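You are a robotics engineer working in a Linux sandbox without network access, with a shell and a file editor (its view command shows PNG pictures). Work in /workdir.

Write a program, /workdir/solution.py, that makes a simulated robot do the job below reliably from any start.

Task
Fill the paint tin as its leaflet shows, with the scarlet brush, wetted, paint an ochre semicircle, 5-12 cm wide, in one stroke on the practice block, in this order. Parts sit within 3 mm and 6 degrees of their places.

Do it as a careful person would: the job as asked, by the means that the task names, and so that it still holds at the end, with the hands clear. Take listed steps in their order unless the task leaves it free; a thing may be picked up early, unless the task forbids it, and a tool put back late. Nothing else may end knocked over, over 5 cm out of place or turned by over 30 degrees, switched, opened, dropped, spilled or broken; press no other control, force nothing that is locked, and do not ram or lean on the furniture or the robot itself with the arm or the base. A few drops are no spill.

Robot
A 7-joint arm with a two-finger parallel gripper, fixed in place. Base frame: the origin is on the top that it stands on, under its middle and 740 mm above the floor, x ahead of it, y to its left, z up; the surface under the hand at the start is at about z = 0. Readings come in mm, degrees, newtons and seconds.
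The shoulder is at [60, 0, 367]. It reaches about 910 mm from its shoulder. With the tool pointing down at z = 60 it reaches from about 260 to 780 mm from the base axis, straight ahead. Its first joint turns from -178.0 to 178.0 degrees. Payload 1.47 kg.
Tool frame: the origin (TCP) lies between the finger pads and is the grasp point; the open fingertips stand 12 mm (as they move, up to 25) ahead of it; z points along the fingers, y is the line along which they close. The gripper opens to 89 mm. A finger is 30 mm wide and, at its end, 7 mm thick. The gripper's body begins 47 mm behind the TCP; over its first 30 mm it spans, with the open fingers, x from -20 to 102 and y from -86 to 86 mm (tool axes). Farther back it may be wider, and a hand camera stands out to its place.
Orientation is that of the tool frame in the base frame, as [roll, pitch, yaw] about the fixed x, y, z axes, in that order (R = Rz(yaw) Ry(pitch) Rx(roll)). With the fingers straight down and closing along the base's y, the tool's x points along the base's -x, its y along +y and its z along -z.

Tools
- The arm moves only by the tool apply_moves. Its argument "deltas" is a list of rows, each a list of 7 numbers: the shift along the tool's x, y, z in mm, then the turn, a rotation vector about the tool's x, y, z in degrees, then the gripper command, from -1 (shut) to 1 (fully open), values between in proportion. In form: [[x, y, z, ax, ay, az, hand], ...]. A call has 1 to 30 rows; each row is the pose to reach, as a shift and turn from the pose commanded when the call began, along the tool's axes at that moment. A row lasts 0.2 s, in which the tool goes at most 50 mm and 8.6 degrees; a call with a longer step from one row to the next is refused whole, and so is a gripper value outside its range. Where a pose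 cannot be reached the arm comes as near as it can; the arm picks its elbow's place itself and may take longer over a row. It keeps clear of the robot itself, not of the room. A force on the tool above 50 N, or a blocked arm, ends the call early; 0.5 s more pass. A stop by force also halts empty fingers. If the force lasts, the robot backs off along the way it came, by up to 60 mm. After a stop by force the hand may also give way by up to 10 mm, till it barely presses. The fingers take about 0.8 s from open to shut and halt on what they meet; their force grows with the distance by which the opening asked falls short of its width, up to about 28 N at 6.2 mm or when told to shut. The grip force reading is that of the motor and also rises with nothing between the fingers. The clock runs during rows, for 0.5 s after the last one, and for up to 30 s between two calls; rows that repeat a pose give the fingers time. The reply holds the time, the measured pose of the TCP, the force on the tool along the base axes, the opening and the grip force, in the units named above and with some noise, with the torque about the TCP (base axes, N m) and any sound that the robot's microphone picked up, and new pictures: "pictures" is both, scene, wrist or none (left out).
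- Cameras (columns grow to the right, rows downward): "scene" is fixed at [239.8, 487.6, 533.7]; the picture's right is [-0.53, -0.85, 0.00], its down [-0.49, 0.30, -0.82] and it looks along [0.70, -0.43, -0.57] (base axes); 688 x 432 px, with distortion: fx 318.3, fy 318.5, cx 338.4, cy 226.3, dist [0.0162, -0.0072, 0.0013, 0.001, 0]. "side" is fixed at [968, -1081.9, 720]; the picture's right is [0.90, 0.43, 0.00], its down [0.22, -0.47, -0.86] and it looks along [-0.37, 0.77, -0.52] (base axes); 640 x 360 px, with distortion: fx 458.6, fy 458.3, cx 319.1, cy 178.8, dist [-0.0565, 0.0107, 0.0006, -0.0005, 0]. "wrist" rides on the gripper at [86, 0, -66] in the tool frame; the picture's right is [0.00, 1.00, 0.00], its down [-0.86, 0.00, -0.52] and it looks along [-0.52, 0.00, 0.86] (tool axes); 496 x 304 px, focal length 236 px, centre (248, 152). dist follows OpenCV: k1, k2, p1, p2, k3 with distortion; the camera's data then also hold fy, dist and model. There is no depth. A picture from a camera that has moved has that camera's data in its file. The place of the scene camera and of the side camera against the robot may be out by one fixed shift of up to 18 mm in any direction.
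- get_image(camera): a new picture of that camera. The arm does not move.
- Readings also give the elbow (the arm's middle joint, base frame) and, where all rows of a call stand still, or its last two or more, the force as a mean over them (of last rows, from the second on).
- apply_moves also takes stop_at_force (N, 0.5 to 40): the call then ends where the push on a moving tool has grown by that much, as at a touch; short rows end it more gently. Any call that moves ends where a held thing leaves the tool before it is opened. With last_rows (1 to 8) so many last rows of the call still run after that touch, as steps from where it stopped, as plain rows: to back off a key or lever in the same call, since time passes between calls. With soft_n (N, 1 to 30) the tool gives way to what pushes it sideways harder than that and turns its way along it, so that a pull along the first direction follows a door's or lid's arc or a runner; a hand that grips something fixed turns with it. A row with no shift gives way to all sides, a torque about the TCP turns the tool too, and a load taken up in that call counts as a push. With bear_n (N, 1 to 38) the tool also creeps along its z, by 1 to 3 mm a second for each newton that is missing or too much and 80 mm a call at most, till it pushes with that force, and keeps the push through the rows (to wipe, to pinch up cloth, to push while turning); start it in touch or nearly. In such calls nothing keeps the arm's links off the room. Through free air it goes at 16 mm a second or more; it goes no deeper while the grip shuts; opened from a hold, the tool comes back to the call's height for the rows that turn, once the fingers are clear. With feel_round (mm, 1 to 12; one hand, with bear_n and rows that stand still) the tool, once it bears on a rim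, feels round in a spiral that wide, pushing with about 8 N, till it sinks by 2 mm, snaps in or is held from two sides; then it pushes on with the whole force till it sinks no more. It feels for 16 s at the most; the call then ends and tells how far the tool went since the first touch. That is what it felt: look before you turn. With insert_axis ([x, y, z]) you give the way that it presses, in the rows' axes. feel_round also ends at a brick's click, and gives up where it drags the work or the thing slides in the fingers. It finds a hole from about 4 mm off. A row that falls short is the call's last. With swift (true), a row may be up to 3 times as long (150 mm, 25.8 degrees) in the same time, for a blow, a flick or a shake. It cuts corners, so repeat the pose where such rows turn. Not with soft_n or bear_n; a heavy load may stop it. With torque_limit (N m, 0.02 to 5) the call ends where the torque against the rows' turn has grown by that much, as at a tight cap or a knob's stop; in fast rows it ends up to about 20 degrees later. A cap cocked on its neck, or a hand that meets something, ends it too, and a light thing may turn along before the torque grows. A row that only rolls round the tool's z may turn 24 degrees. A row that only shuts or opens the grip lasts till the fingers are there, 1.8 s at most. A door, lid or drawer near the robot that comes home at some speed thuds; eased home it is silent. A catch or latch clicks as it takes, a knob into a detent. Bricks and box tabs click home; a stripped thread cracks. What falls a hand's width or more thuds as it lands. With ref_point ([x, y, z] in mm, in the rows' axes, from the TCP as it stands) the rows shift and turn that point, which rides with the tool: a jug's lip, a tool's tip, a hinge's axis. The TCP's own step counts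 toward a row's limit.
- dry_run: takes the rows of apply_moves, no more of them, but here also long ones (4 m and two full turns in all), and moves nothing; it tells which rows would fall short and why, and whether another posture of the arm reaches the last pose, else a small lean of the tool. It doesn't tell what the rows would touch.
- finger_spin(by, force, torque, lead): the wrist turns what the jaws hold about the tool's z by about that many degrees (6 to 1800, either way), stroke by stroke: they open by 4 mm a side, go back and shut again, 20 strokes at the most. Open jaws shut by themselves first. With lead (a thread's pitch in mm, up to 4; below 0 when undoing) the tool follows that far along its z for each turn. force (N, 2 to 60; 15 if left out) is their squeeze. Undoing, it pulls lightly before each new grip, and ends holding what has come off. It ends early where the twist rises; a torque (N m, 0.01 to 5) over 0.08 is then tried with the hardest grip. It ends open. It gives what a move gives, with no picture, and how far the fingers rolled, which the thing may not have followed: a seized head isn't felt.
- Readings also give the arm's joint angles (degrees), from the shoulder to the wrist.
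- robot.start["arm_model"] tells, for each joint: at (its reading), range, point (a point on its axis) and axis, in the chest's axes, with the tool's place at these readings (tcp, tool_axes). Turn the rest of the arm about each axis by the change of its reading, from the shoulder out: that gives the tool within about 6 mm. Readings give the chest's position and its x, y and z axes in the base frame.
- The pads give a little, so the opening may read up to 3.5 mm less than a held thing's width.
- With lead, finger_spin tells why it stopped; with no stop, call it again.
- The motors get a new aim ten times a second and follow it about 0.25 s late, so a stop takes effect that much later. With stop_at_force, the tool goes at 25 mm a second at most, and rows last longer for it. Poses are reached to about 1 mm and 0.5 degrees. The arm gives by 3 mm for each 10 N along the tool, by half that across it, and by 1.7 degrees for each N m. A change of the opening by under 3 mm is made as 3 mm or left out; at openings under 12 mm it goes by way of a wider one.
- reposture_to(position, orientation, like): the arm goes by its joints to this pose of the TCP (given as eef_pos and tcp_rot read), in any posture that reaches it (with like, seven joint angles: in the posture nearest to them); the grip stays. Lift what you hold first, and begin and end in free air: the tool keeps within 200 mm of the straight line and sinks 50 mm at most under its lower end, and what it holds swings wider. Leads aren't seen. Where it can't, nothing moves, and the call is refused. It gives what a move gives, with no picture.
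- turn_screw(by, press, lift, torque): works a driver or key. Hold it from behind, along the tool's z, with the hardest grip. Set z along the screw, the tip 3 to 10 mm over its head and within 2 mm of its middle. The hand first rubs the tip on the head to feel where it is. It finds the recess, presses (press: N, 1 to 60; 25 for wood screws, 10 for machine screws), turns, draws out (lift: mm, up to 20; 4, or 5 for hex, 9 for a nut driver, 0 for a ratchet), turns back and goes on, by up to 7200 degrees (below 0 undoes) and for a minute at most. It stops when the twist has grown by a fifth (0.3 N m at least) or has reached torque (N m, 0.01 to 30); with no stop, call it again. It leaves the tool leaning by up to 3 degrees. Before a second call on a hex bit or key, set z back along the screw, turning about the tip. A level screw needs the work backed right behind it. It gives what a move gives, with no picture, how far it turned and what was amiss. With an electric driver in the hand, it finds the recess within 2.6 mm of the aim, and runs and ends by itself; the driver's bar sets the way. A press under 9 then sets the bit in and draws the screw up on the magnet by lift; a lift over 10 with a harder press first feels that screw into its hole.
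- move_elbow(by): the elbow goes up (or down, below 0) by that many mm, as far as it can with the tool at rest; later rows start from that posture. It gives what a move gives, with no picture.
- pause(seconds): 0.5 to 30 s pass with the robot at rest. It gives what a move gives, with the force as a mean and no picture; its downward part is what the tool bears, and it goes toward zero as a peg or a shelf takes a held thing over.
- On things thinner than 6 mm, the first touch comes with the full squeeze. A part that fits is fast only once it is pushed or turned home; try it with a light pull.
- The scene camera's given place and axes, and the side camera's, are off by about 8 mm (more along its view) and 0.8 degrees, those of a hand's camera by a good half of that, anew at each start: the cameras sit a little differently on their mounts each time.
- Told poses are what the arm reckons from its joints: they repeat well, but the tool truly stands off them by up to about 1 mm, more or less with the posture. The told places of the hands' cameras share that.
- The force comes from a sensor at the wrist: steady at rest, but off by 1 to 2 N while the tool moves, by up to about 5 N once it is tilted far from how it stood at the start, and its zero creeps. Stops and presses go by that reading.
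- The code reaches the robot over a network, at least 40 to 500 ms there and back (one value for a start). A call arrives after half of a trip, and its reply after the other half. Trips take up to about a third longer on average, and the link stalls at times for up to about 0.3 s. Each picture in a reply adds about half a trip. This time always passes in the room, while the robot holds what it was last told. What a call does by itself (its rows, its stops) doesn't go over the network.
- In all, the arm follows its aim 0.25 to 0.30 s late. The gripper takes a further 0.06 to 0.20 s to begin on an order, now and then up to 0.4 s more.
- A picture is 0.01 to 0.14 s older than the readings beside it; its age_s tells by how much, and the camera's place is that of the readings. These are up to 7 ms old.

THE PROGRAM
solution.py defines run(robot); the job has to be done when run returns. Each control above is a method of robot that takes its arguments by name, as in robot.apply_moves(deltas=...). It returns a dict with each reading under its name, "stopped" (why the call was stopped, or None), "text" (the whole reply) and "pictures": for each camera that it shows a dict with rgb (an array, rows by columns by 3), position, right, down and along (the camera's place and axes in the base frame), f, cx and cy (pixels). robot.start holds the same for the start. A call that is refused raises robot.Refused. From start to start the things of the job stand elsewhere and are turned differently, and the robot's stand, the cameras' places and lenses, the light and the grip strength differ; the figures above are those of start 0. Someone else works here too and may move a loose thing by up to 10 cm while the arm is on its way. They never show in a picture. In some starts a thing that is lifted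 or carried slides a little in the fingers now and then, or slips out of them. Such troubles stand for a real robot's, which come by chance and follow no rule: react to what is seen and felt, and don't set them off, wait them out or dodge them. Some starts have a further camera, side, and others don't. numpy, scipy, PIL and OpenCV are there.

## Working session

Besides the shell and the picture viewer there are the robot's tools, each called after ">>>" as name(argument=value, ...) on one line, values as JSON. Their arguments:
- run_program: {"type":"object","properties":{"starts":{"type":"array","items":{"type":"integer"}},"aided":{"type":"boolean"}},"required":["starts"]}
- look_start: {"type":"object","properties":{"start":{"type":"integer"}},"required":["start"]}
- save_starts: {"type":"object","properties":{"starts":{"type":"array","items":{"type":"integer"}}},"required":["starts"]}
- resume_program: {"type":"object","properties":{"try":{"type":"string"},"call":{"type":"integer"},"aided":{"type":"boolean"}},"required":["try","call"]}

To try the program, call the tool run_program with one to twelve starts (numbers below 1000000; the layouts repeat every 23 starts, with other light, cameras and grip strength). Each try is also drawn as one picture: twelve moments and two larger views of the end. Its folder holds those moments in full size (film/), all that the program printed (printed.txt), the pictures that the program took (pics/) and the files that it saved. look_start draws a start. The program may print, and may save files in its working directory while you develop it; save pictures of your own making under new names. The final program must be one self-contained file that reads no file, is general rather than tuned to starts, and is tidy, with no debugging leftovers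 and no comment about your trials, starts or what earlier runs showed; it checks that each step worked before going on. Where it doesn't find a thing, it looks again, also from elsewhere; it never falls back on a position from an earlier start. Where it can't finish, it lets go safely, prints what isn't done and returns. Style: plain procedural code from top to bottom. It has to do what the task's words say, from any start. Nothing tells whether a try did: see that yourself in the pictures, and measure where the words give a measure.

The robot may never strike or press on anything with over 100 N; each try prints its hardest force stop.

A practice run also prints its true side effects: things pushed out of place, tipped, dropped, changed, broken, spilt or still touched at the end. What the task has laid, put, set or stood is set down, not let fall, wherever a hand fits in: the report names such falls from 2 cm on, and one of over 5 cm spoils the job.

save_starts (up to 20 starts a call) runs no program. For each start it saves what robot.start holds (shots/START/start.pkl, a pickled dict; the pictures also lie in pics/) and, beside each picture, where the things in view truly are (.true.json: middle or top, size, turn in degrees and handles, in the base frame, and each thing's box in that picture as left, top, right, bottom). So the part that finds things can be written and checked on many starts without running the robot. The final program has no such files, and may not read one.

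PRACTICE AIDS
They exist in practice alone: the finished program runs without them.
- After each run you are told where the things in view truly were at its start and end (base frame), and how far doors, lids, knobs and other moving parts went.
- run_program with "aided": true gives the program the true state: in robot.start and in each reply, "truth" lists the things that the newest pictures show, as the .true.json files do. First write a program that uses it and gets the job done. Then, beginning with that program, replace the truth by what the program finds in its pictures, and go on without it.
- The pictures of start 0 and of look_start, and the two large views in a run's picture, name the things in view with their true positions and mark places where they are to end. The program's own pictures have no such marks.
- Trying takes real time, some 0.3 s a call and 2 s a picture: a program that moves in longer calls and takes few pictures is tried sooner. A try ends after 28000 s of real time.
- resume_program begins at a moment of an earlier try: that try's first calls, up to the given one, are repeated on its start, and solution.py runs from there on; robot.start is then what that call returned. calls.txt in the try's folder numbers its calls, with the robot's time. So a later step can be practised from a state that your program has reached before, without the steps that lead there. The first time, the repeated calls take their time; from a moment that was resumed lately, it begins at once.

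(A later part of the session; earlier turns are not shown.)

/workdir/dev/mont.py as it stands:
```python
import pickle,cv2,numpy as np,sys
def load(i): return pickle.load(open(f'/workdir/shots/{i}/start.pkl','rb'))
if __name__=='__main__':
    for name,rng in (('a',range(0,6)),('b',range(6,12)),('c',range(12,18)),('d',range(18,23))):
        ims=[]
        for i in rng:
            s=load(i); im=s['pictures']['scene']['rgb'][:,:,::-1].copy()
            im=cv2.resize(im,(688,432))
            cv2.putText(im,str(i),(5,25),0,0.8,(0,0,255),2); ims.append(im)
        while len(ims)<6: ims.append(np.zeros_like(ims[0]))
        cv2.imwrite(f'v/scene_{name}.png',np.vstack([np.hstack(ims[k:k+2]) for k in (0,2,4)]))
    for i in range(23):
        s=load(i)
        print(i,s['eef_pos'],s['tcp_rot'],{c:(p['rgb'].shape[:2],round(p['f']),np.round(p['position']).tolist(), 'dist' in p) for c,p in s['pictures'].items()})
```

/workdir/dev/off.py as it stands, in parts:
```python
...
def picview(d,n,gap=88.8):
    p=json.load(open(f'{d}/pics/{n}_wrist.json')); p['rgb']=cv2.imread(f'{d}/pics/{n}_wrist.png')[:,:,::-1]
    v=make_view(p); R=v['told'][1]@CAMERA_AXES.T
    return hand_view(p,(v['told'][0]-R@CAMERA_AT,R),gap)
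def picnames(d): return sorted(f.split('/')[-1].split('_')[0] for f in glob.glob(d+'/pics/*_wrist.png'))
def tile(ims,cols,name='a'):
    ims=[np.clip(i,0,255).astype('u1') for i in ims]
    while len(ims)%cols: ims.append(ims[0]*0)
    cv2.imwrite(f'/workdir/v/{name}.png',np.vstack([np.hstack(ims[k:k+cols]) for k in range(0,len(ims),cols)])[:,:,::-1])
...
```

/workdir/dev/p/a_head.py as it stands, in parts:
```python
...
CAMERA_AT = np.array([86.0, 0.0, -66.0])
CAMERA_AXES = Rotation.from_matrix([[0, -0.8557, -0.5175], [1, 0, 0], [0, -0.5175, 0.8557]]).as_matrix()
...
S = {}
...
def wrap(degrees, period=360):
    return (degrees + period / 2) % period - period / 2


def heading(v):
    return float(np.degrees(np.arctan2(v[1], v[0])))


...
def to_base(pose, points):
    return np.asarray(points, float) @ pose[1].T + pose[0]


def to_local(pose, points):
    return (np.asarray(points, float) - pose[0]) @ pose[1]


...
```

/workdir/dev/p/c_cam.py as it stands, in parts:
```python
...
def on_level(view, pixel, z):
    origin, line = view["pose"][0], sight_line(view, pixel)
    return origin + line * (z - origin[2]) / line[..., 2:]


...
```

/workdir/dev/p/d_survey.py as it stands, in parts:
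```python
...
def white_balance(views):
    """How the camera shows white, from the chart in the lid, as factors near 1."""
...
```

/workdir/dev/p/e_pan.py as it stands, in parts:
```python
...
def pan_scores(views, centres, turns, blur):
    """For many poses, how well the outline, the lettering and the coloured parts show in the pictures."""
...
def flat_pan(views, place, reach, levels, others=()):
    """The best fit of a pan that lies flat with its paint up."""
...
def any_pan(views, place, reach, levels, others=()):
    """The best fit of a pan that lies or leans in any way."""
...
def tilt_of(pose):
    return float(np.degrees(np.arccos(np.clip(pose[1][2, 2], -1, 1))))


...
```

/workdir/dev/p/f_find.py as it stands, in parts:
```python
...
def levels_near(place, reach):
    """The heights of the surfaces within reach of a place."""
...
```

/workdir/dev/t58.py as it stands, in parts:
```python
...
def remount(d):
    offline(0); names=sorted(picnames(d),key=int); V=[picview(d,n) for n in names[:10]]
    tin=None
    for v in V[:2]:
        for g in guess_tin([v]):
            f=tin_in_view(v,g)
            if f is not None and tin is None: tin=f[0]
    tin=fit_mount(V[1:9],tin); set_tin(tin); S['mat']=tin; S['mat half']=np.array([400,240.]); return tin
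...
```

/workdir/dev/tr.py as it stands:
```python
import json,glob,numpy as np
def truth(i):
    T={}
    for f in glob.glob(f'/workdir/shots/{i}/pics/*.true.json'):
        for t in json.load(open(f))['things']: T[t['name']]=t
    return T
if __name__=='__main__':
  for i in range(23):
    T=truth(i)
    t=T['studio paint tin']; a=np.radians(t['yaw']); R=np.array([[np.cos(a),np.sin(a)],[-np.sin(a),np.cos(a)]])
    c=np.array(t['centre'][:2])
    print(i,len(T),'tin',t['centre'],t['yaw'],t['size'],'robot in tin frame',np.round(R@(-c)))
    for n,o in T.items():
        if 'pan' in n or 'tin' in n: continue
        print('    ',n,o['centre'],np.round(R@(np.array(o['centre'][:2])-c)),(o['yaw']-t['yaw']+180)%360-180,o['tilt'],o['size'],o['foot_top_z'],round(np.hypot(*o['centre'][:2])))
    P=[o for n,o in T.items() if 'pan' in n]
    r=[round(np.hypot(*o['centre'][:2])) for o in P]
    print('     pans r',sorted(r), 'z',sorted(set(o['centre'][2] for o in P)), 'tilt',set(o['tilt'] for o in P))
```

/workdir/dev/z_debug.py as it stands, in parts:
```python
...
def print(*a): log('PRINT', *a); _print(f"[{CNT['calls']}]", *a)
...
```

View /workdir/v/a.png

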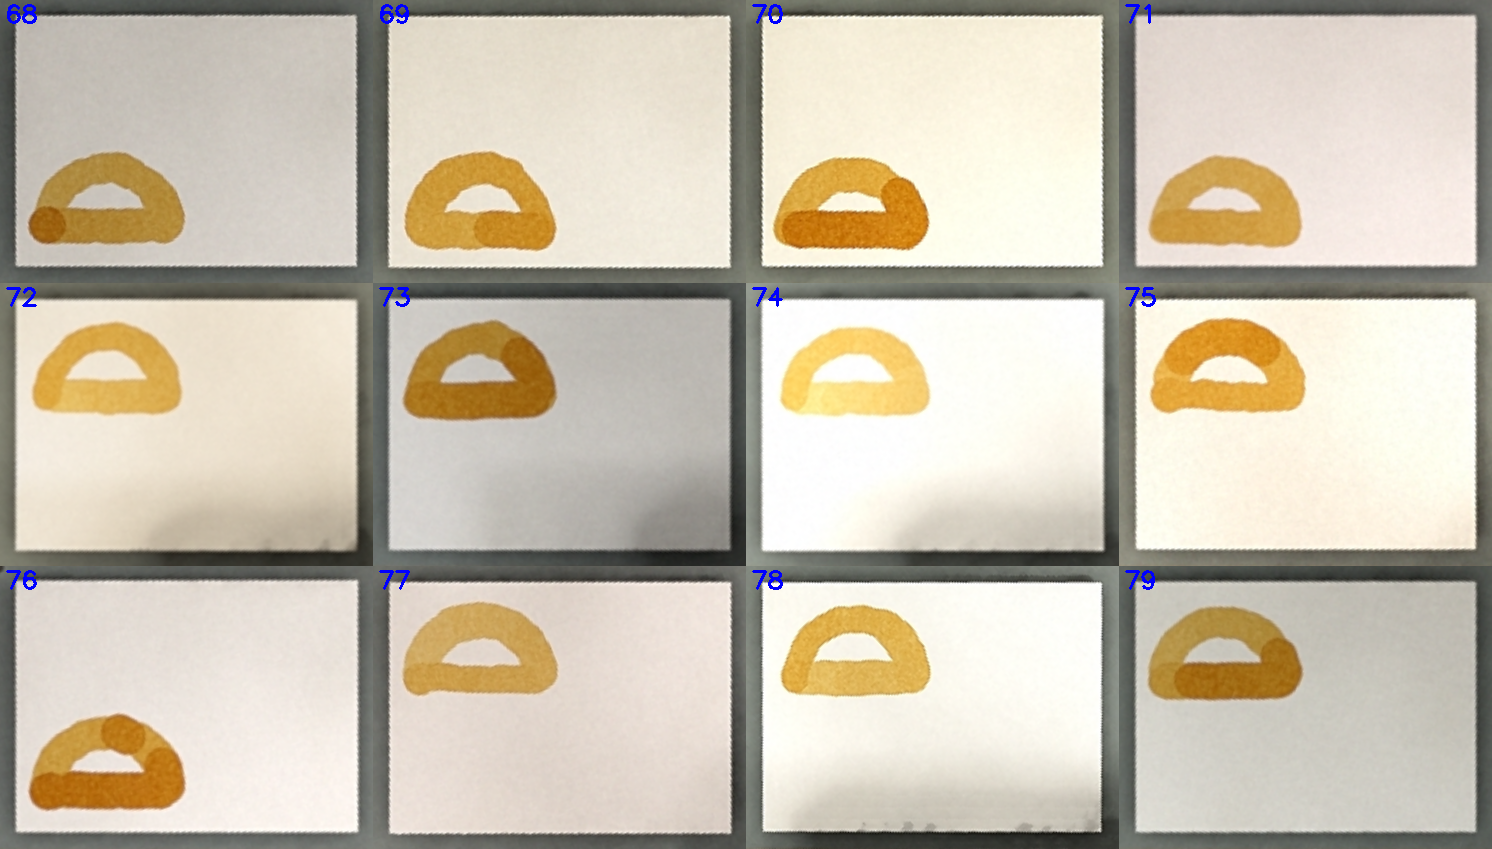

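View /workdir/v/b.png

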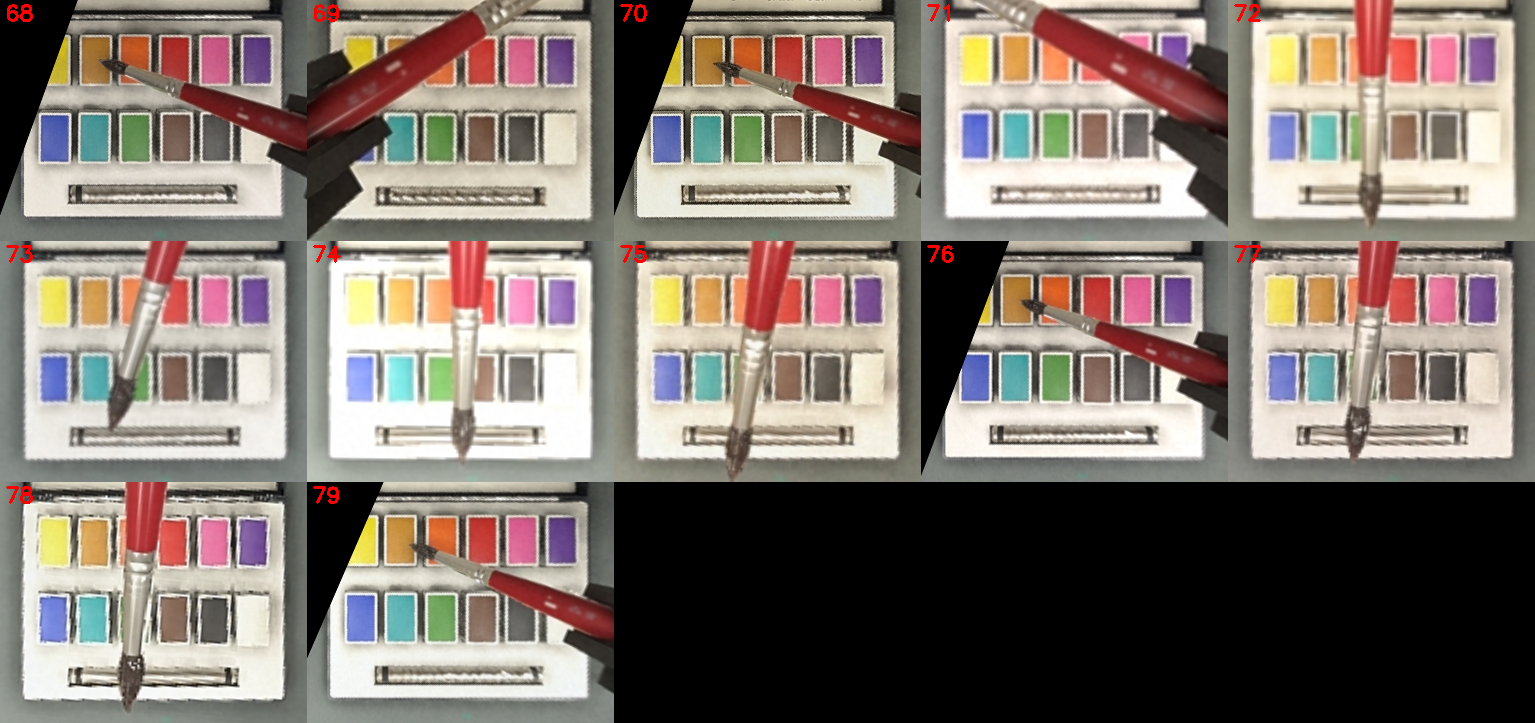

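View /workdir/runs/065_start68/film.png

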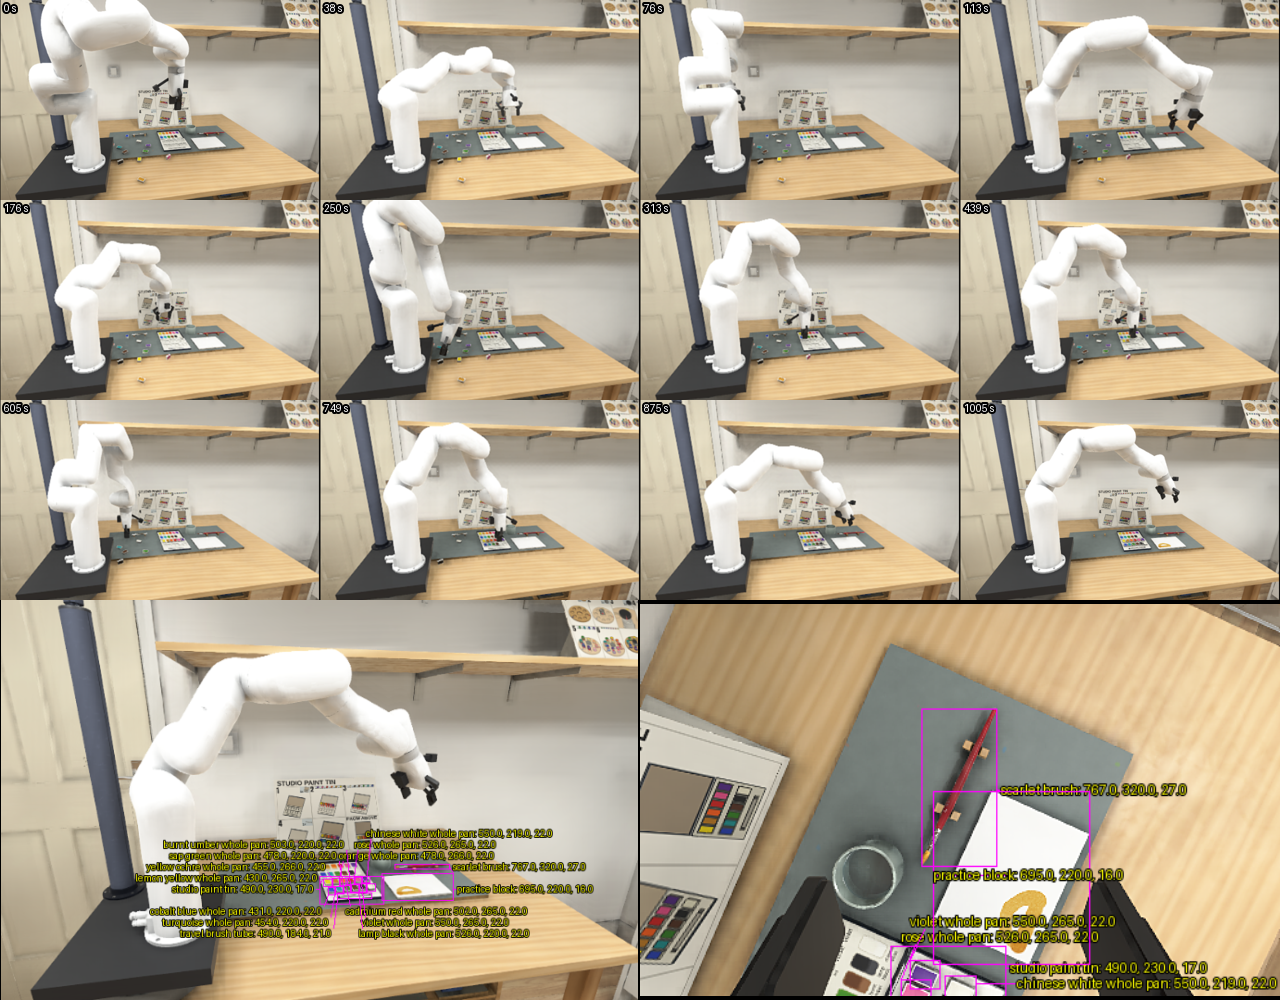

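```bash
cd /workdir && cat dev/p/f_find.py dev/p/e_pan.py && sed -n 1,40p dev/t58.py && head -5 runs/065_start78/calls.txt && ls runs/065_start78/pics | wc -l
```

```text
# ---------------------------------------------------------------- finding pans

def colour_number(rgb):
    """Which of the leaflet's colours a paint has."""
    red, green, blue = rgb = rgb / S["white"]
    chroma, hue = np.ptp(rgb), heading([red - (green + blue) / 2, 0.866 * (green - blue)])
    if chroma < np.interp(rgb.min(), [100, 150], [16, 45]):
        return WHITE if rgb.max() > 155 else BLACK
    if chroma < 75 and rgb.max() < 190 and -10 < hue < 40:
        return UMBER
    return int(np.abs(wrap(HUES - hue)).argmin())


def colour_of(views, pose):
    rgb = paint_colour(views, pose)
    return None if rgb is None else colour_number(rgb)


def levels_near(place, reach):
    """The heights of the surfaces within reach of a place."""
    levels = set()
    for point in place + grid_points((-reach, 0, reach), (-reach, 0, reach), (0,)) @ S["mat"][1].T:
        if on_tin(point):
            levels |= {CHART_TOP} if to_local(S["tin"], point)[1] > 62 else {WELL_FLOOR, TRAY_TOP}
        elif on_block(point):
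            levels.add(PAPER_TOP)
        else:
            levels.add(MAT_TOP if on_mat(point) else 0.0)
    return sorted(levels)


def well_pose(i):
    return to_base(S["tin"], [*WELLS[i], WELL_FLOOR + PAN[2]]), S["tin"][1]


def known_pans(place, distance):
    """The poses of the loose and the seated pans within a distance of a place, the nearest first."""
    poses = [pan["pose"] for pan in S["pans"]] + [well_pose(i) for i in S["seated"]]
    poses.sort(key=lambda pose: np.linalg.norm((pose[0] - place)[:2]))
    return [pose for pose in poses if np.linalg.norm((pose[0] - place)[:2]) < distance]


def known_colours():
    return [pan["colour"] for pan in S["pans"]] + list(S["seated"])


def note_pan(pose, colour):
    pan = {"pose": pose, "colour": colour, "box": f"pan {next(S['numbers'])}", "unmoved": False}
    S["pans"].append(pan)
    add_box(pan["box"], pose, PAN, 1.0)
    return pan


def forget_pan(pan):
    S["pans"] = [other for other in S["pans"] if other is not pan]
    drop_box(pan["box"])


def is_upright(pose):
    """Tell the white pan from one that lies upside down, by how high the lettering on its side is."""
    across = pose[1][:, 0] * np.sign(pose[1][:, 0] @ (pose[0] - S["shoulder"]))
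    view = look_at(pose[0], 150, 1.5 * across - UP)
    side = np.sign((view["pose"][0] - pose[0]) @ pose[1][:, 0]) * PAN[0]
    run, heights = np.arange(-12, 12.1, 0.25), np.arange(-4, 4.1, 0.25)
    shade = seen_at(view, to_base(pose, grid_points((side,), run, heights)))[0].min(axis=1).reshape(len(run), -1)
    roughness = np.abs(shade - gaussian_filter1d(shade, 6, axis=0))[16:-16].mean(axis=0) / (shade.mean(axis=0) + 1)
    return heights[roughness.argmax()] > 0


def fit_any_way(views, place, reach, levels, others=()):
    """The best of the flat and the leaning fits, as (score, pose); a pan is taken to be right side up."""
    score, pose = max((any_pan(views, place, reach, levels, others) for _ in range(2)), key=lambda fit: fit[0])
    if tilt_of(pose) > 135:
        pose = pose[0], pose[1] @ about_y(180)
    flat = flat_pan(views, pose[0], 3.2, levels, others)
    return flat if tilt_of(pose) < 9 or flat[0] > 0.95 * score else (score, pose)


def unclear_pan(views, place, levels):
    """The pose of a pan that lies on another one, or on white with only a faint outline to show; else None."""
    levels, others = levels + [level + 2 * PAN[2] for level in levels], known_pans(place, 60)
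    fits = flat_pan(views, place, 19, levels, others), fit_any_way(views, place, 19, levels, others)
    for score, pose in sorted(fits, key=lambda fit: -fit[0]):
        outline, colour = pan_scores(views, pose[0][None], pose[1][None], 0.6)[0, 0], colour_of(views, pose)
        if (score > 68 or outline > 18 and on_white(pose[0])) and (colour == WHITE or colour not in known_colours()):
            return pose
    return None


def examine(place):
    """Look closely at a place and note the new pan that lies there, if there is one."""
    levels, outward = levels_near(place, 26), heading(place - S["shoulder"])
    place = np.array([place[0], place[1], max(levels) + PAN[2]])
    slants = [about_z(outward + aside) @ [0.6, 0, -1] for aside in (0, 120, 240)]
    views = [look_at(place, 165, slants[0])]
    score, pose = flat_pan(views, place, 11, levels)
    if score < 100 or len(levels) > 1 or known_pans(pose[0], 10):
        least = 20 if on_white(place) else 34
        if score < least and any_pan(views, place, 11, levels)[0] < least:
            return None
        views += [look_at(place, 165, slant) for slant in slants[1:]]
        score, pose = fit_any_way(views, place, 11, levels)
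    if score < 38 + 10 * (tilt_of(pose) > 45 and on_tin(pose[0])) or known_pans(pose[0], 10):
        pose = unclear_pan(views, place, levels)
        if pose is None:
            return None
    colour = colour_of(views, pose)
    if colour == WHITE and tilt_of(pose) < 1 and not is_upright(pose):
        pose, colour = (pose[0], pose[1] @ about_y(180)), None
    return note_pan(pose, colour)


def examine_spots(spots, enough, apart=20):
    """Examine in turn the likely places that lie apart from the known pans, until enough() holds."""
    for spot in spots:
        if enough():
            break
        if not known_pans(spot, apart):
            try:
                examine(spot)
            except Trouble as trouble:
                print(f"A place could not be examined: {trouble}")
    return enough()


def look_round(place):
    """Examine a place, and whatever else stands out near it."""
    examine(place)
    spots = loose_spots([look_at(place * [1, 1, 0], 220)])
    examine_spots([spot for spot in spots if np.linalg.norm((spot - place)[:2]) < 90][:3], lambda: False)


def pan_for(i):
    """The loose pan of a colour, or else one whose colour is in doubt, or None."""
    wanted = [pan for pan in S["pans"] if pan["colour"] == i]
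    doubtful = [pan for pan in S["pans"] if pan["colour"] is None or known_colours().count(pan["colour"]) > 1]
    return (wanted[::-1] + sorted(doubtful, key=lambda pan: -tilt_of(pan["pose"])) + [None])[0]


def search_for_pans(enough):
    """Go over the bench again, from where the hand is outwards, until enough() holds."""
    here = tool_pose()[0]
    for before in sorted(S["survey"], key=lambda view: np.linalg.norm(on_level(view, view["centre"], 0) - here)):
        travel(before["posture"])
        if examine_spots(new_spots(before, look())[:5], enough):
            return
    if examine_spots(loose_spots(survey(240, S["tin"][1] @ [0, 0.35, -1]))[:30], enough):
        return
    if not examine_spots([pose[0] for pose in known_pans(here, 1000)], enough, 0):
        raise Trouble("a pan was not found")


def check_pan(pan, view):
    """Measure a pan again from just above it; where it does not show, look at the place more closely."""
    centre, R = pan["pose"]
    foot = centre - UP * (np.abs(R[2]) @ PAN)
    if tilt_of(pan["pose"]) < 1 and unit(view["pose"][0] - centre)[2] > 0.5:
        score, pose = flat_pan([view], centre, 4.8, [foot[2]])
        pose = pose[0], pose[1] @ about_z(180 * (pose[1][:, 0] @ R[:, 0] < 0))
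        same = colour_of([view], pose) in (pan["colour"], WHITE, None)
    else:
        score, seen = search_pan([view], foot[None], R[None], np.array([1, 1, 0.3, 2, 2, 2]), [(1, 80, 0.6)] * 4)
        pose, same = pan["pose"], np.linalg.norm(seen[0] - centre) < 4
    if score >= 34 and same:
        pan["pose"] = pose
        add_box(pan["box"], pose, PAN, 1.0)
    elif not pan["unmoved"]:
        forget_pan(pan)
        again = examine(centre)
        if again is not None:
            again["unmoved"] = np.linalg.norm(again["pose"][0] - centre) < 3 and again["colour"] == pan["colour"]
        raise Trouble("the pan did not show as it was")


# ---------------------------------------------------------------- seeing pans

def pan_edges():
    """Short pieces of the edges that show on a pan: (middle, step, normal, other normal, kind, weight).

    A pan's frame has x across, y along and z out of the paint. A piece borders the face with the first
    normal, which lies to the left of its step. The kinds are 0 for the box's own edges, 1 for the
    lettering on the long sides, and 2 for the paint and the stripe of its colour.
    """
    x, y, z = np.eye(3)
    patches = [(z * PAN[2], z, x * PAINT[0], y * PAINT[1], 2, -1.0)]
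    for side in (1, -1):
        patches += [(side * z * PAN[2], side * z, x * PAN[0], y * PAN[1], 0, 1.0),
                    (side * y * PAN[1], side * y, x * PAN[0], z * PAN[2], 0, 1.0),
                    (side * x * PAN[0], side * x, y * PAN[1], z * PAN[2], 0, 1.0),
                    (side * x * PAN[0] + z * LETTERING, side * x, y * 9, z * 1.2, 1, -0.35),
                    (side * x * PAN[0] + z * STRIPE, side * x, y * 12.5, z * 1.2, 2, -0.7)]
    pieces = []
    for centre, normal, first, second, kind, weight in patches:
        for across, along in ((first, second), (second, first)):
            count = int(round(np.linalg.norm(along) / 2.8))
            for side, k in itertools.product((1, -1), range(count)):
                outward = unit(across) * side
                if kind or np.abs(normal).argmax() > np.abs(outward).argmax():
                    pieces.append((centre + side * across + along * ((2 * k + 1) / count - 1),
                                   np.cross(normal, outward) * 2 * np.linalg.norm(along) / count,
                                   normal, outward * (kind == 0), kind, weight))
    return [np.array(column, np.float32) for column in zip(*pieces)]


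def slopes(view, blur):
    """How the picture's whiteness changes from pixel to pixel; nothing changes where it is hidden."""
    if blur not in view.setdefault("slopes", {}):
        rgb = view["rgb"] / S["white"]
        white = np.sqrt(np.maximum(1.3 * rgb.min(axis=2) - 0.3 * rgb.max(axis=2), 0) + 15)
        white = cv2.GaussianBlur(white, (0, 0), blur)
        rise = np.dstack(np.gradient(white)[::-1]) * (1 - view["hidden"][..., None]) * (0.9 + 0.9 * blur)
        view["slopes"][blur] = rise.astype(np.float32)
    return view["slopes"][blur]


def pan_scores(views, centres, turns, blur):
    """For many poses, how well the outline, the lettering and the coloured parts show in the pictures."""
    middle, step, normal, other, kind, weight = S["edges"]
    scores = np.zeros((len(centres), 3), np.float32)
    lit = [np.clip(0.45 + 0.55 * turns[:, 2].astype(np.float32) @ n.T, 0.35, 1) for n in (normal, other)]
    pale_ground = on_white(centres)[:, None] * np.float32(0.5)
    lit = np.where(kind == 0, lit[0] - pale_ground, weight), lit[1] - pale_ground
    for view in views:
        axes = (view["pose"][1].T @ turns).astype(np.float32)
        x, y, z = np.moveaxis(axes @ middle.T + to_local(view["pose"], centres).astype(np.float32)[..., None], 1, 0)
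        dx, dy, dz = np.moveaxis(axes @ step.T, 1, 0)
        u, v = x / z, y / z
        du, dv = dx - u * dz, dy - v * dz
        length = np.hypot(du, dv) + 1e-6
        near, far = (np.clip(-4 * (nx * u + ny * v + nz) - 0.2, 0, 1)
                     for n in (normal, other) for nx, ny, nz in [np.moveaxis(axes @ n.T, 1, 0)])
        rise = sample(slopes(view, blur), np.stack([u, v], axis=-1) * view["focal"] + view["centre"])
        seen = np.tanh((rise[..., 0] * dv - rise[..., 1] * du) / length / EDGE_CONTRAST)
        expected = near * lit[0] - far * lit[1]
        crease = near * far * np.maximum(0.6 - np.abs(expected), 0)
        evidence = (expected * seen + crease * np.abs(seen) - 0.25 * (np.abs(expected) + crease)) * length
        scores += evidence @ (kind[:, None] == np.arange(3)).astype(np.float32)
    return scores / len(views)


def resting_centres(places, turns):
    """Pan centres for places (x, y, height of the lowest corner)."""
    return places + UP * (np.abs(turns[:, 2]) @ PAN)[:, None]


def search_pan(views, places, turns, play, rounds, others=()):
    """Improve many guesses by chance steps, keeping fewer each round: the best (score, pose).

    play is the size of the first steps in x, y and height, and in turn about the base's x, y and z.
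    A guess does not count where one of the other pans is.
    """
    scale = float(np.mean([view["focal"][0] / np.linalg.norm(view["pose"][0] - places[0]) for view in views]))
    families = len(places)
    for kept, children, share in rounds:
        blur = round(max(0.6, 1.3 * scale * share), 1)
        centres = resting_centres(places, turns)
        parts = np.concatenate([pan_scores(views, centres[k:k + 2000], turns[k:k + 2000], blur)
                                for k in range(0, len(places), 2000)])
        scores = parts[:, 0] + parts[:, 1] + np.maximum(parts[:, 2], 0)
        for other in others:
            scores[np.all(np.abs(to_local(other, centres)) < PAN + [3, 3, 1.5], axis=1)] = -100
        scores = scores.reshape(families, -1)
        best = np.argsort(-scores.max(axis=1))[:kept]
        best = best * scores.shape[1] + scores[best].argmax(axis=1)
        result = float(scores.max()), (centres[best[0]], turns[best[0]])
        steps = S["chance"].normal(size=(len(best), children, 6)) * play * share
        steps[:, 0] = 0
        places = (places[best, None] + steps[..., :3]).reshape(-1, 3)
        turns = Rotation.from_rotvec(steps[..., 3:].reshape(-1, 3), degrees=True).as_matrix() @ np.repeat(
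            turns[best], children, axis=0)
        families = len(best)
    return result


def flat_pan(views, place, reach, levels, others=()):
    """The best fit of a pan that lies flat with its paint up."""
    spread = np.arange(-reach, reach + 0.1, 1.6)
    guesses = grid_points(spread, spread, levels, np.arange(0, 180, 10))
    turns = Rotation.from_euler("z", guesses[:, 3:], degrees=True).as_matrix()
    return search_pan(views, guesses[:, :3] + place * [1, 1, 0], turns, np.array([1, 1, 0, 0, 0, 5]),
                      [(30, 20, 1), (10, 30, 0.5), (4, 40, 0.25), (2, 40, 0.12), (1, 1, 0.1)], others)


def any_pan(views, place, reach, levels, others=()):
    """The best fit of a pan that lies or leans in any way."""
    chance, count = S["chance"], 14000
    roll = chance.choice([0, 90, 180], count, p=[0.6, 0.25, 0.15])
    pitch = 90 * (chance.random(count) < 0.04)
    lean = chance.uniform(12, 48, count) * (chance.random(count) < np.where(roll == 0, 0.9, 0.4))
    towards, yaw = chance.uniform(0, 360, (2, count))
    turns = (Rotation.from_euler("ZXZ", np.c_[towards, lean, yaw], degrees=True)
             * Rotation.from_euler("XY", np.c_[pitch, roll], degrees=True)).as_matrix()
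    places = np.c_[place[:2] + chance.normal(size=(count, 2)) * reach / 2, chance.choice(levels, count)]
    return search_pan(views, places, turns, np.array([1.1, 1.1, 0.8, 6, 6, 5]),
                      [(250, 14, 1), (120, 16, 0.9), (50, 24, 0.7), (20, 40, 0.5), (10, 60, 0.35), (5, 80, 0.25),
                       (2, 120, 0.15), (1, 150, 0.1), (1, 1, 0.1)], others)


def tilt_of(pose):
    return float(np.degrees(np.arccos(np.clip(pose[1][2, 2], -1, 1))))


def paint_colour(views, pose):
    """The paint's colour in the pictures that show it, or None."""
    spots = to_base(pose, grid_points(np.linspace(-5, 5, 4), np.linspace(-10, 10, 6), (PAN[2],)))
    colours = [np.median(rgb, axis=0) for view in views for rgb, visible in [seen_at(view, spots)]
               if visible.all() and unit(view["pose"][0] - pose[0]) @ pose[1][:, 2] > 0.35]
    return min(colours, key=min, default=None)


exec(open('dev/off.py').read()); new=measure_tube
t=open('dev/g_fill_v2.txt').read(); exec(t[t.index('def measure_tube'):t.index('def note_tube')]); old=measure_tube
def remount(d):
    offline(0); names=sorted(picnames(d),key=int); V=[picview(d,n) for n in names[:10]]
    tin=None
    for v in V[:2]:
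        for g in guess_tin([v]):
            f=tin_in_view(v,g)
            if f is not None and tin is None: tin=f[0]
    tin=fit_mount(V[1:9],tin); set_tin(tin); S['mat']=tin; S['mat half']=np.array([400,240.]); return tin
if __name__=='__main__':
  for d,ns in (('runs/045_start64',['438','448','458']),('runs/045_start66',['533']),('runs/045_start63',['547'])):
    tin=remount(d); print(d,S['mount'],tin[0]); g=(to_base(tin,[-200,150,0])*[1,1,0],tin[1])
    for n in ns:
        v=picview(d,n,30); R=v['told'][1]@CAMERA_AXES.T; print(n,v['told'][0]-R@CAMERA_AT)
        for f in (old,new):
            r=f(v,g,24); print('  ',r and (to_local(g,r[0][0]),round(wrap(heading(r[0][1][:,0])-heading(g[1][:,0])),1),round(r[1],1)))
1 4.0 s reposture_to
2 6.4 s reposture_to
3 7.6 s apply_moves
4 11.5 s reposture_to
5 14.4 s reposture_to
758
```

```bash
cd /workdir && python3 - <<'EOF'
import cv2,numpy as np
a=cv2.imread('v/a.png'); h,w=a.shape[0]//3,a.shape[1]//4
crops=[a[2*h+130:3*h-10,20:220],a[130:h-10,2*w+20:2*w+220],a[130:h-10,20:220]]
cv2.imwrite('v/c.png',np.hstack([cv2.resize(c,None,fx=2.5,fy=2.5,interpolation=cv2.INTER_CUBIC) for c in crops]))
EOF
```

```text
(no output)
```

View /workdir/v/c.png

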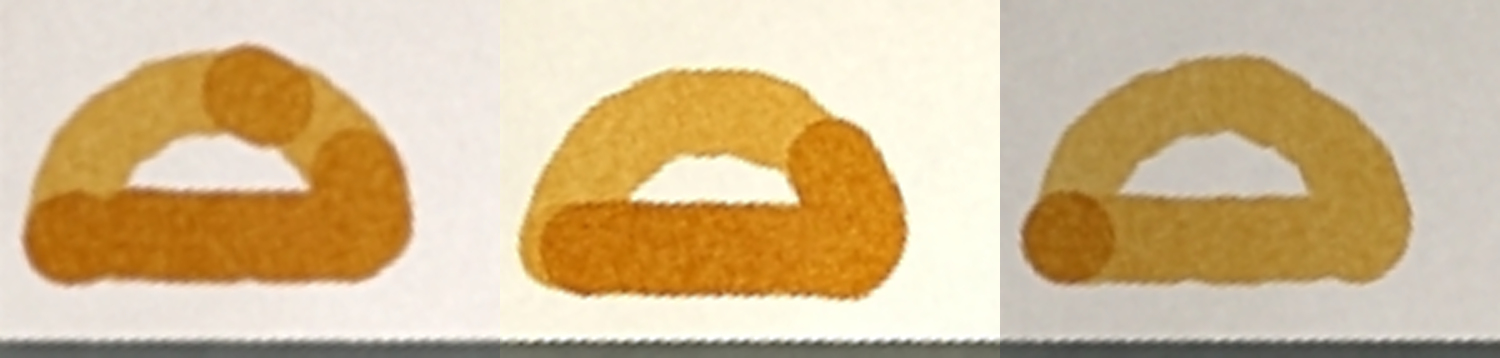

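```bash
cd /workdir && cat > dev/t74.py <<'EOF'
src=open('dev/t58.py').read(); exec(src[:src.index("if __name__")])
d='runs/065_start78'; tin=remount(d); names=sorted(picnames(d),key=int)
rows=[]
for n in names:
    v=picview(d,n); R=v['told'][1]@CAMERA_AXES.T; tcp=v['told'][0]-R@CAMERA_AT
    c=on_level(v,v['centre']+[0,-19],18)
    rows.append(f"{n}:{'/'.join(str(int(x)) for x in to_local(tin,c)[:2])}@{int(v['pose'][0][2])}")
print(' '.join(rows[18:]))
EOF
python3 dev/t74.py
```

```text
069:-237/269@304 074:-286/115@161 076:-204/202@161 079:-213/204@162 082:-212/194@161 084:-209/190@96 087:-182/-143@149 089:-210/-8@160 093:8/220@161 097:1/229@160 099:0/219@161 103:-366/67@138 106:-128/22@161 110:-329/-100@161 112:-372/-22@136 116:-386/-19@160 118:-380/-28@161 122:-176/-74@161 125:-187/-71@161 128:-182/-80@161 131:-294/20@161 134:-360/32@137 137:110/141@163 142:-210/-82@139 149:-87/31@139 154:-87/32@139 160:-395/-44@138 169:-60/31@139 175:-60/31@138 178:0/197@139 185:-36/31@138 190:-36/31@139 195:-300/83@138 202:42/39@139 211:2/55@316 214:15/39@170 217:11/36@170 219:15/31@170 221:16/31@216 223:-7/14@304 226:34/37@170 230:27/36@170 232:32/31@170 234:-18/220@305 238:212/116@305 240:46/48@170 242:40/47@170 244:45/42@170 247:-216/-73@305 251:-363/-107@149 255:-13/-223@304 259:223/-23@183 262:-61/-37@170 265:164/15@169 268:-237/269@304 275:395/174@305 282:-386/188@304 284:-425/-206@304 287:-206/-79@219 290:112/99@220 294:-285/139@220 300:354/171@220 306:-37/-236@240 310:-357/-239@220 315:365/-3@240 320:-35/220@220 323:44/-58@220 328:-384/-17@220 333:210/240@219 339:-384/251@234 342:-105/10@220 345:35/-168@220 351:-419/-157@240 355:112/-47@240 358:110/162@162 361:-383/73@137 365:-395/75@176 367:-392/69@175 370:-9/38@170 373:-16/36@170 375:-10/32@170 377:-32/38@171 381:-40/36@170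 383:-34/32@170 385:-56/38@171 388:-63/36@170 390:-58/32@170 392:-126/20@162 396:-135/24@161 398:-133/14@161 400:-207/-11@161 403:-218/-8@161 405:-214/-17@161 407:-203/196@161 411:-212/203@161 413:-212/192@161 416:-183/-144@149 419:-202/-136@149 421:-197/-155@149 424:-291/14@161 427:-303/18@161 430:-299/8@160 433:-356/26@161 436:-368/29@161 438:-363/19@161 440:-364/70@137 443:-376/72@161 445:-373/65@161 448:-366/-118@149 451:-386/-109@148 453:-381/-128@149 458:-425/-205@304 461:-216/-73@305 464:-386/187@304 467:-13/-223@304 469:-6/13@304 473:37/35@170 476:30/34@170 478:34/29@170 481:-237/270@304 484:-18/220@304 487:212/115@304 489:54/44@170 491:49/42@170 494:54/37@170 498:395/174@304 503:-207/-79@219 506:113/99@219 510:-285/140@220 516:355/171@219 522:-37/-237@240 526:-357/-240@219 531:365/-5@240 534:-36/220@220 537:45/-59@220 542:-383/-18@220 547:211/238@219 553:-384/250@234 556:-105/10@219 559:24/-169@219 563:-420/-157@240 567:112/-46@240 572:-383/74@137 576:-396/76@175 578:-393/70@175 581:110/162@163 585:-367/-119@149 588:-386/-110@149 590:-381/-128@149 592:-356/25@161 595:-367/28@161 597:-363/18@161 599:-292/13@161 603:-303/17@161 605:-299/7@160 607:-364/69@137 610:-377/72@161 612:-373/64@161 615:-183/-145@149 618:-203/-136@149 620:-197/-156@149 622:-207/-12@161 625:-219/-8@161 628:-215/-18@161 630:-126/19@161 633:-137/23@161 635:-134/14@161 637:-57/38@171 640:-64/36@170 642:-58/32@170 645:-203/196@161 648:-213/203@161 650:-213/193@161 653:-32/37@170 657:-40/35@170 659:-34/32@170 661:-9/38@170 664:-16/36@170 666:-11/32@170 671:-6/14@304 674:33/33@171 677:25/32@170 679:30/28@169 682:33/42@105 690:121/55@180 693:41/43@170 695:35/40@170 697:40/35@170 702:-6/14@304 705:35/34@171 708:28/32@170 710:33/28@170 713:212/114@304 715:55/44@170 717:49/42@170 719:54/37@170 722:-18/220@305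 725:-12/-223@304 728:-216/-73@304 730:-237/269@304 736:395/175@305 743:-386/189@304 745:-425/-205@304 747:-207/-79@220 750:113/100@219 754:-286/140@219 761:354/171@220 766:-36/-236@240 770:-357/-240@219 775:365/-4@240 778:-36/220@219 781:44/-59@220 786:-383/-18@220 790:212/240@220 796:-384/251@234 799:-105/10@219 803:-420/-157@240 808:35/-169@220 811:113/-46@240 816:-383/73@137 819:-395/75@175 821:-393/68@176 823:-215/7@161 826:110/162@163 828:-9/38@170 831:-16/37@170 833:-11/32@169 835:-32/38@170 838:-39/36@170 841:-34/32@170 843:-56/38@170 846:-64/36@170 848:-58/32@169 850:-126/19@161 853:-137/24@161 855:-133/14@161 857:-207/-11@161 860:-219/-7@161 862:-215/-17@161 864:-204/196@161 867:-213/203@161 869:-213/192@161 872:-183/-145@149 875:-202/-137@149 878:-197/-155@149 881:-292/13@161 884:-303/17@161 886:-299/8@161 889:-356/25@161 892:-367/29@161 894:-363/19@160 896:-363/69@136 899:-376/71@161 901:-374/64@161 903:-367/-119@149 906:-386/-110@149 908:-380/-129@149 913:-425/-206@304 916:-217/-74@305 920:-387/187@304 923:-13/-223@304 925:-7/13@305 928:37/38@171 931:30/37@170 933:34/33@170 936:-237/269@304 939:-18/220@305 941:62/108@163 944:55/115@163 946:55/105@163 948:-55/164@163 951:-63/170@163 953:-62/160@163 955:38/158@163 958:31/166@163 961:30/156@163 963:16/162@163 966:8/169@163 968:8/159@163 971:212/115@304 973:52/44@170 975:47/42@170 977:51/37@170 980:34/43@105 987:121/52@180 990:40/43@170 992:35/41@170 994:40/36@170 999:-7/14@304 1002:32/36@170 1005:25/34@170 1007:29/30@170 1011:33/43@105 1018:121/56@180 1021:40/43@170 1023:35/40@170 1025:40/35@170 1030:-6/13@305 1033:35/34@170 1036:28/34@170 1038:33/29@169 1041:212/115@305 1043:54/45@170 1045:49/42@170 1047:54/37@170 1050:34/43@105 1057:121/52@180 1060:41/43@170 1062:35/40@170 1065:39/36@170 1068:33/43@105 1077:121/56@180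 1092:-11/-137@149 1094:-28/-137@149 1096:-23/-155@149 1099:8/-163@136 1115:-9/-145@149 1118:-14/-174@139 1126:42/39@139 1131:41/39@139 1136:-399/-96@139 1144:64/39@139 1152:65/38@139 1155:-163/17@139 1161:89/39@138 1169:89/39@139 1174:-346/77@121 1187:-135/39@161 1190:-114/41@139 1197:-87/-13@139 1208:-88/-14@140 1211:-209/-164@139 1217:-60/-13@139 1222:-61/-14@139 1225:-237/-18@139 1232:-37/-14@139 1237:-36/-14@138 1242:-356/-5@139 1250:41/-6@138 1259:41/-6@139 1263:-328/21@139 1270:65/-6@139 1278:65/-6@140 1282:-205/229@138 1290:89/-6@139 1295:89/-7@139 1297:-207/150@216 1301:-230/146@135 1308:-30/-51@134 1314:-31/-51@134 1318:203/-15@247 1320:146/132@248 1322:270/86@223 1326:241/86@133 1347:2/43@317 1349:-54/97@181 1358:203/-16@246 1370:203/-16@246 1372:269/86@223
```

```bash
cd /workdir && python3 - <<'EOF'
exec(open('dev/off.py').read())
ims=[]
for n in ['202','211','214','226','230','232','674','682','693','1068','1077','1092']:
    im=cv2.imread(f'runs/065_start78/pics/{n}_wrist.png')[:,:,::-1].copy(); cv2.putText(im,n,(5,22),0,0.8,(255,0,0),2); ims.append(im)
tile(ims,3)
EOF
```

```text
(no output)
```

View /workdir/v/a.png

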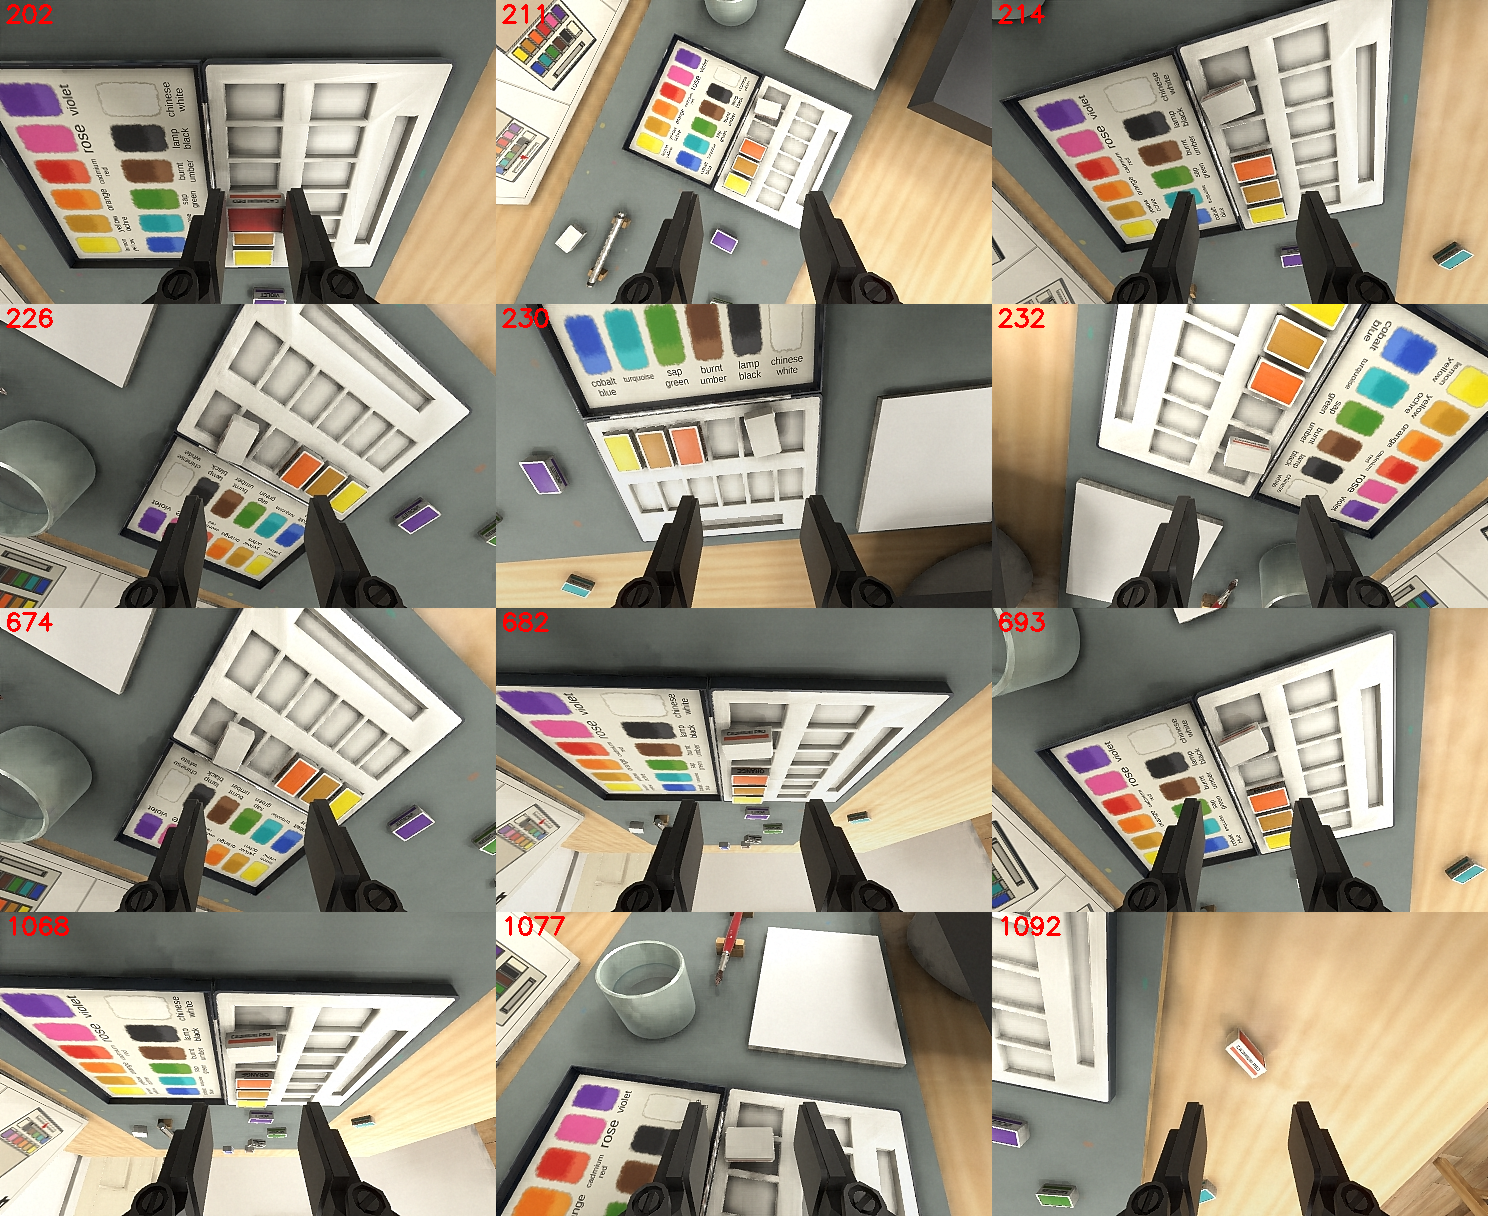

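```bash
cd /workdir && cat > dev/t75.py <<'EOF'
src=open('dev/t58.py').read(); exec(src[:src.index("if __name__")])
d='runs/065_start78'; tin=remount(d); names=sorted(picnames(d),key=int)
sv=[picview(d,n) for n in names[9:19]]; S['white']=white_balance(sv); del sv
S['block']=(to_base(tin,[205,-10,0])*[1,1,0],tin[1]); S['seated']={0,1,2}; S['numbers']=itertools.count()
TR=[('226','230','232',(34,37)),('240','242','244',(46,48)),('473','476','478',(37,35)),('489','491','494',(54,44)),('674','677','679',(33,33)),('693','695','697',(41,43)),('705','708','710',(35,34)),('928','931','933',(37,38)),('990','992','994',(40,43)),('1060','1062','1065',(41,43))]
def desc(views,fit):
    sc,p=fit; parts=pan_scores(views,p[0][None],p[1][None],0.6)[0]
    return f"{sc:5.1f} {np.round(parts)} at {np.round(to_local(tin,p[0]),1)} tilt {tilt_of(p):.0f} yaw {wrap(heading(p[1][:,1])-heading(tin[1][:,1]),180):.0f}"
if __name__=='__main__':
  for *ns,xy in TR:
    views=[picview(d,n,50) for n in ns]
    place=np.mean([on_level(v,v['centre']+[0,-19],26.5) for v in views],axis=0); levels=levels_near(place,26)
    print(ns,np.round(to_local(tin,place)),levels)
    print('   flat',desc(views,flat_pan(views,place,19,levels)))
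    for k in range(2): print('   any ',desc(views,any_pan(views,place,11,levels)))
EOF
python3 dev/t75.py
```

```text
['226', '230', '232'] [31. 35. 28.] [16.0, 21.0]
   flat  16.4 [ 18.  -1. -52.] at [40.9 39.4 22.9] tilt 0 yaw 9
   any   30.0 [ 28.   2. -46.] at [40.9 40.9 25.4] tilt 5 yaw 9
   any   32.7 [27. -2.  7.] at [41.1 40.8 25.6] tilt 175 yaw 9
['240', '242', '244'] [44. 46. 28.] [14.0, 16.0, 21.0]
   flat  18.7 [ 20.  -1. -66.] at [40.9 40.6 22.9] tilt 0 yaw 8
   any   38.5 [29. -3. 12.] at [40.5 40.4 24.9] tilt 178 yaw 8
   any   37.9 [29. -2. 11.] at [40.9 40.4 25. ] tilt 177 yaw 8
['473', '476', '478'] [34. 33. 28.] [16.0, 21.0]
   flat  17.8 [ 18.   0. -59.] at [41.3 39.7 22.9] tilt 0 yaw 8
   any   31.7 [27. -1.  6.] at [41.1 40.8 25. ] tilt 175 yaw 9
   any   31.9 [27. -1.  6.] at [40.9 40.8 25.1] tilt 176 yaw 9
['489', '491', '494'] [53. 42. 28.] [14.0, 16.0, 21.0]
   flat  16.4 [ 14.   2. -53.] at [38.9 38.7 20.9] tilt 0 yaw 9
   any   35.2 [28. -3. 11.] at [40.6 40.8 25.3] tilt 178 yaw 9
   any   35.3 [28. -4. 11.] at [40.2 40.3 24.9] tilt 178 yaw 8
['674', '677', '679'] [29. 31. 28.] [16.0, 21.0]
   flat  17.2 [ 19.  -1. -47.] at [40.9 38.8 22.9] tilt 0 yaw 9
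   any   28.9 [ 27.   2. -44.] at [40.6 40.4 25.5] tilt 3 yaw 9
   any   31.5 [26. -1.  6.] at [40.6 40.6 26. ] tilt 178 yaw 9
['693', '695', '697'] [39. 40. 28.] [14.0, 16.0, 21.0]
   flat  18.8 [ 19.   0. -65.] at [40.9 39.7 22.9] tilt 0 yaw 9
   any   37.2 [30. -2. 10.] at [40.6 40.4 25. ] tilt 178 yaw 9
   any   35.6 [29. -3.  9.] at [40.7 40.6 24.9] tilt 176 yaw 8
['705', '708', '710'] [32. 31. 28.] [16.0, 21.0]
   flat  15.2 [ 17.  -1. -53.] at [40.8 39.6 22.9] tilt 0 yaw 8
   any   28.4 [ 26.   2. -54.] at [40.4 40.6 25.5] tilt 1 yaw 8
   any   30.7 [26. -2.  7.] at [40.7 40.6 25.7] tilt 177 yaw 9
['928', '931', '933'] [34. 36. 28.] [14.0, 16.0, 21.0]
   flat  17.1 [ 18.  -1. -51.] at [40.9 38.6 22.9] tilt 0 yaw 8
   any   33.6 [28. -1.  6.] at [41.3 40.9 25.4] tilt 172 yaw 9
   any   33.7 [28. -1.  7.] at [41.  41.  25.4] tilt 175 yaw 9
['990', '992', '994'] [39. 41. 28.] [14.0, 16.0, 21.0]
   flat  16.0 [ 17.  -1. -66.] at [40.6 39.5 22.9] tilt 0 yaw 8
   any   37.5 [30. -2.  9.] at [40.8 40.5 25.4] tilt 177 yaw 9
   any   37.3 [30. -2. 10.] at [40.7 40.5 25.4] tilt 178 yaw 9
['1060', '1062', '1065'] [39. 41. 28.] [14.0, 16.0, 21.0]
   flat  17.0 [ 17.  -0. -61.] at [40.5 40.9 22.9] tilt 0 yaw 8
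   any   38.2 [29. -2. 11.] at [40.8 40.6 25.5] tilt 178 yaw 8
   any   37.2 [29. -3. 11.] at [40.8 40.6 25.2] tilt 177 yaw 8
```

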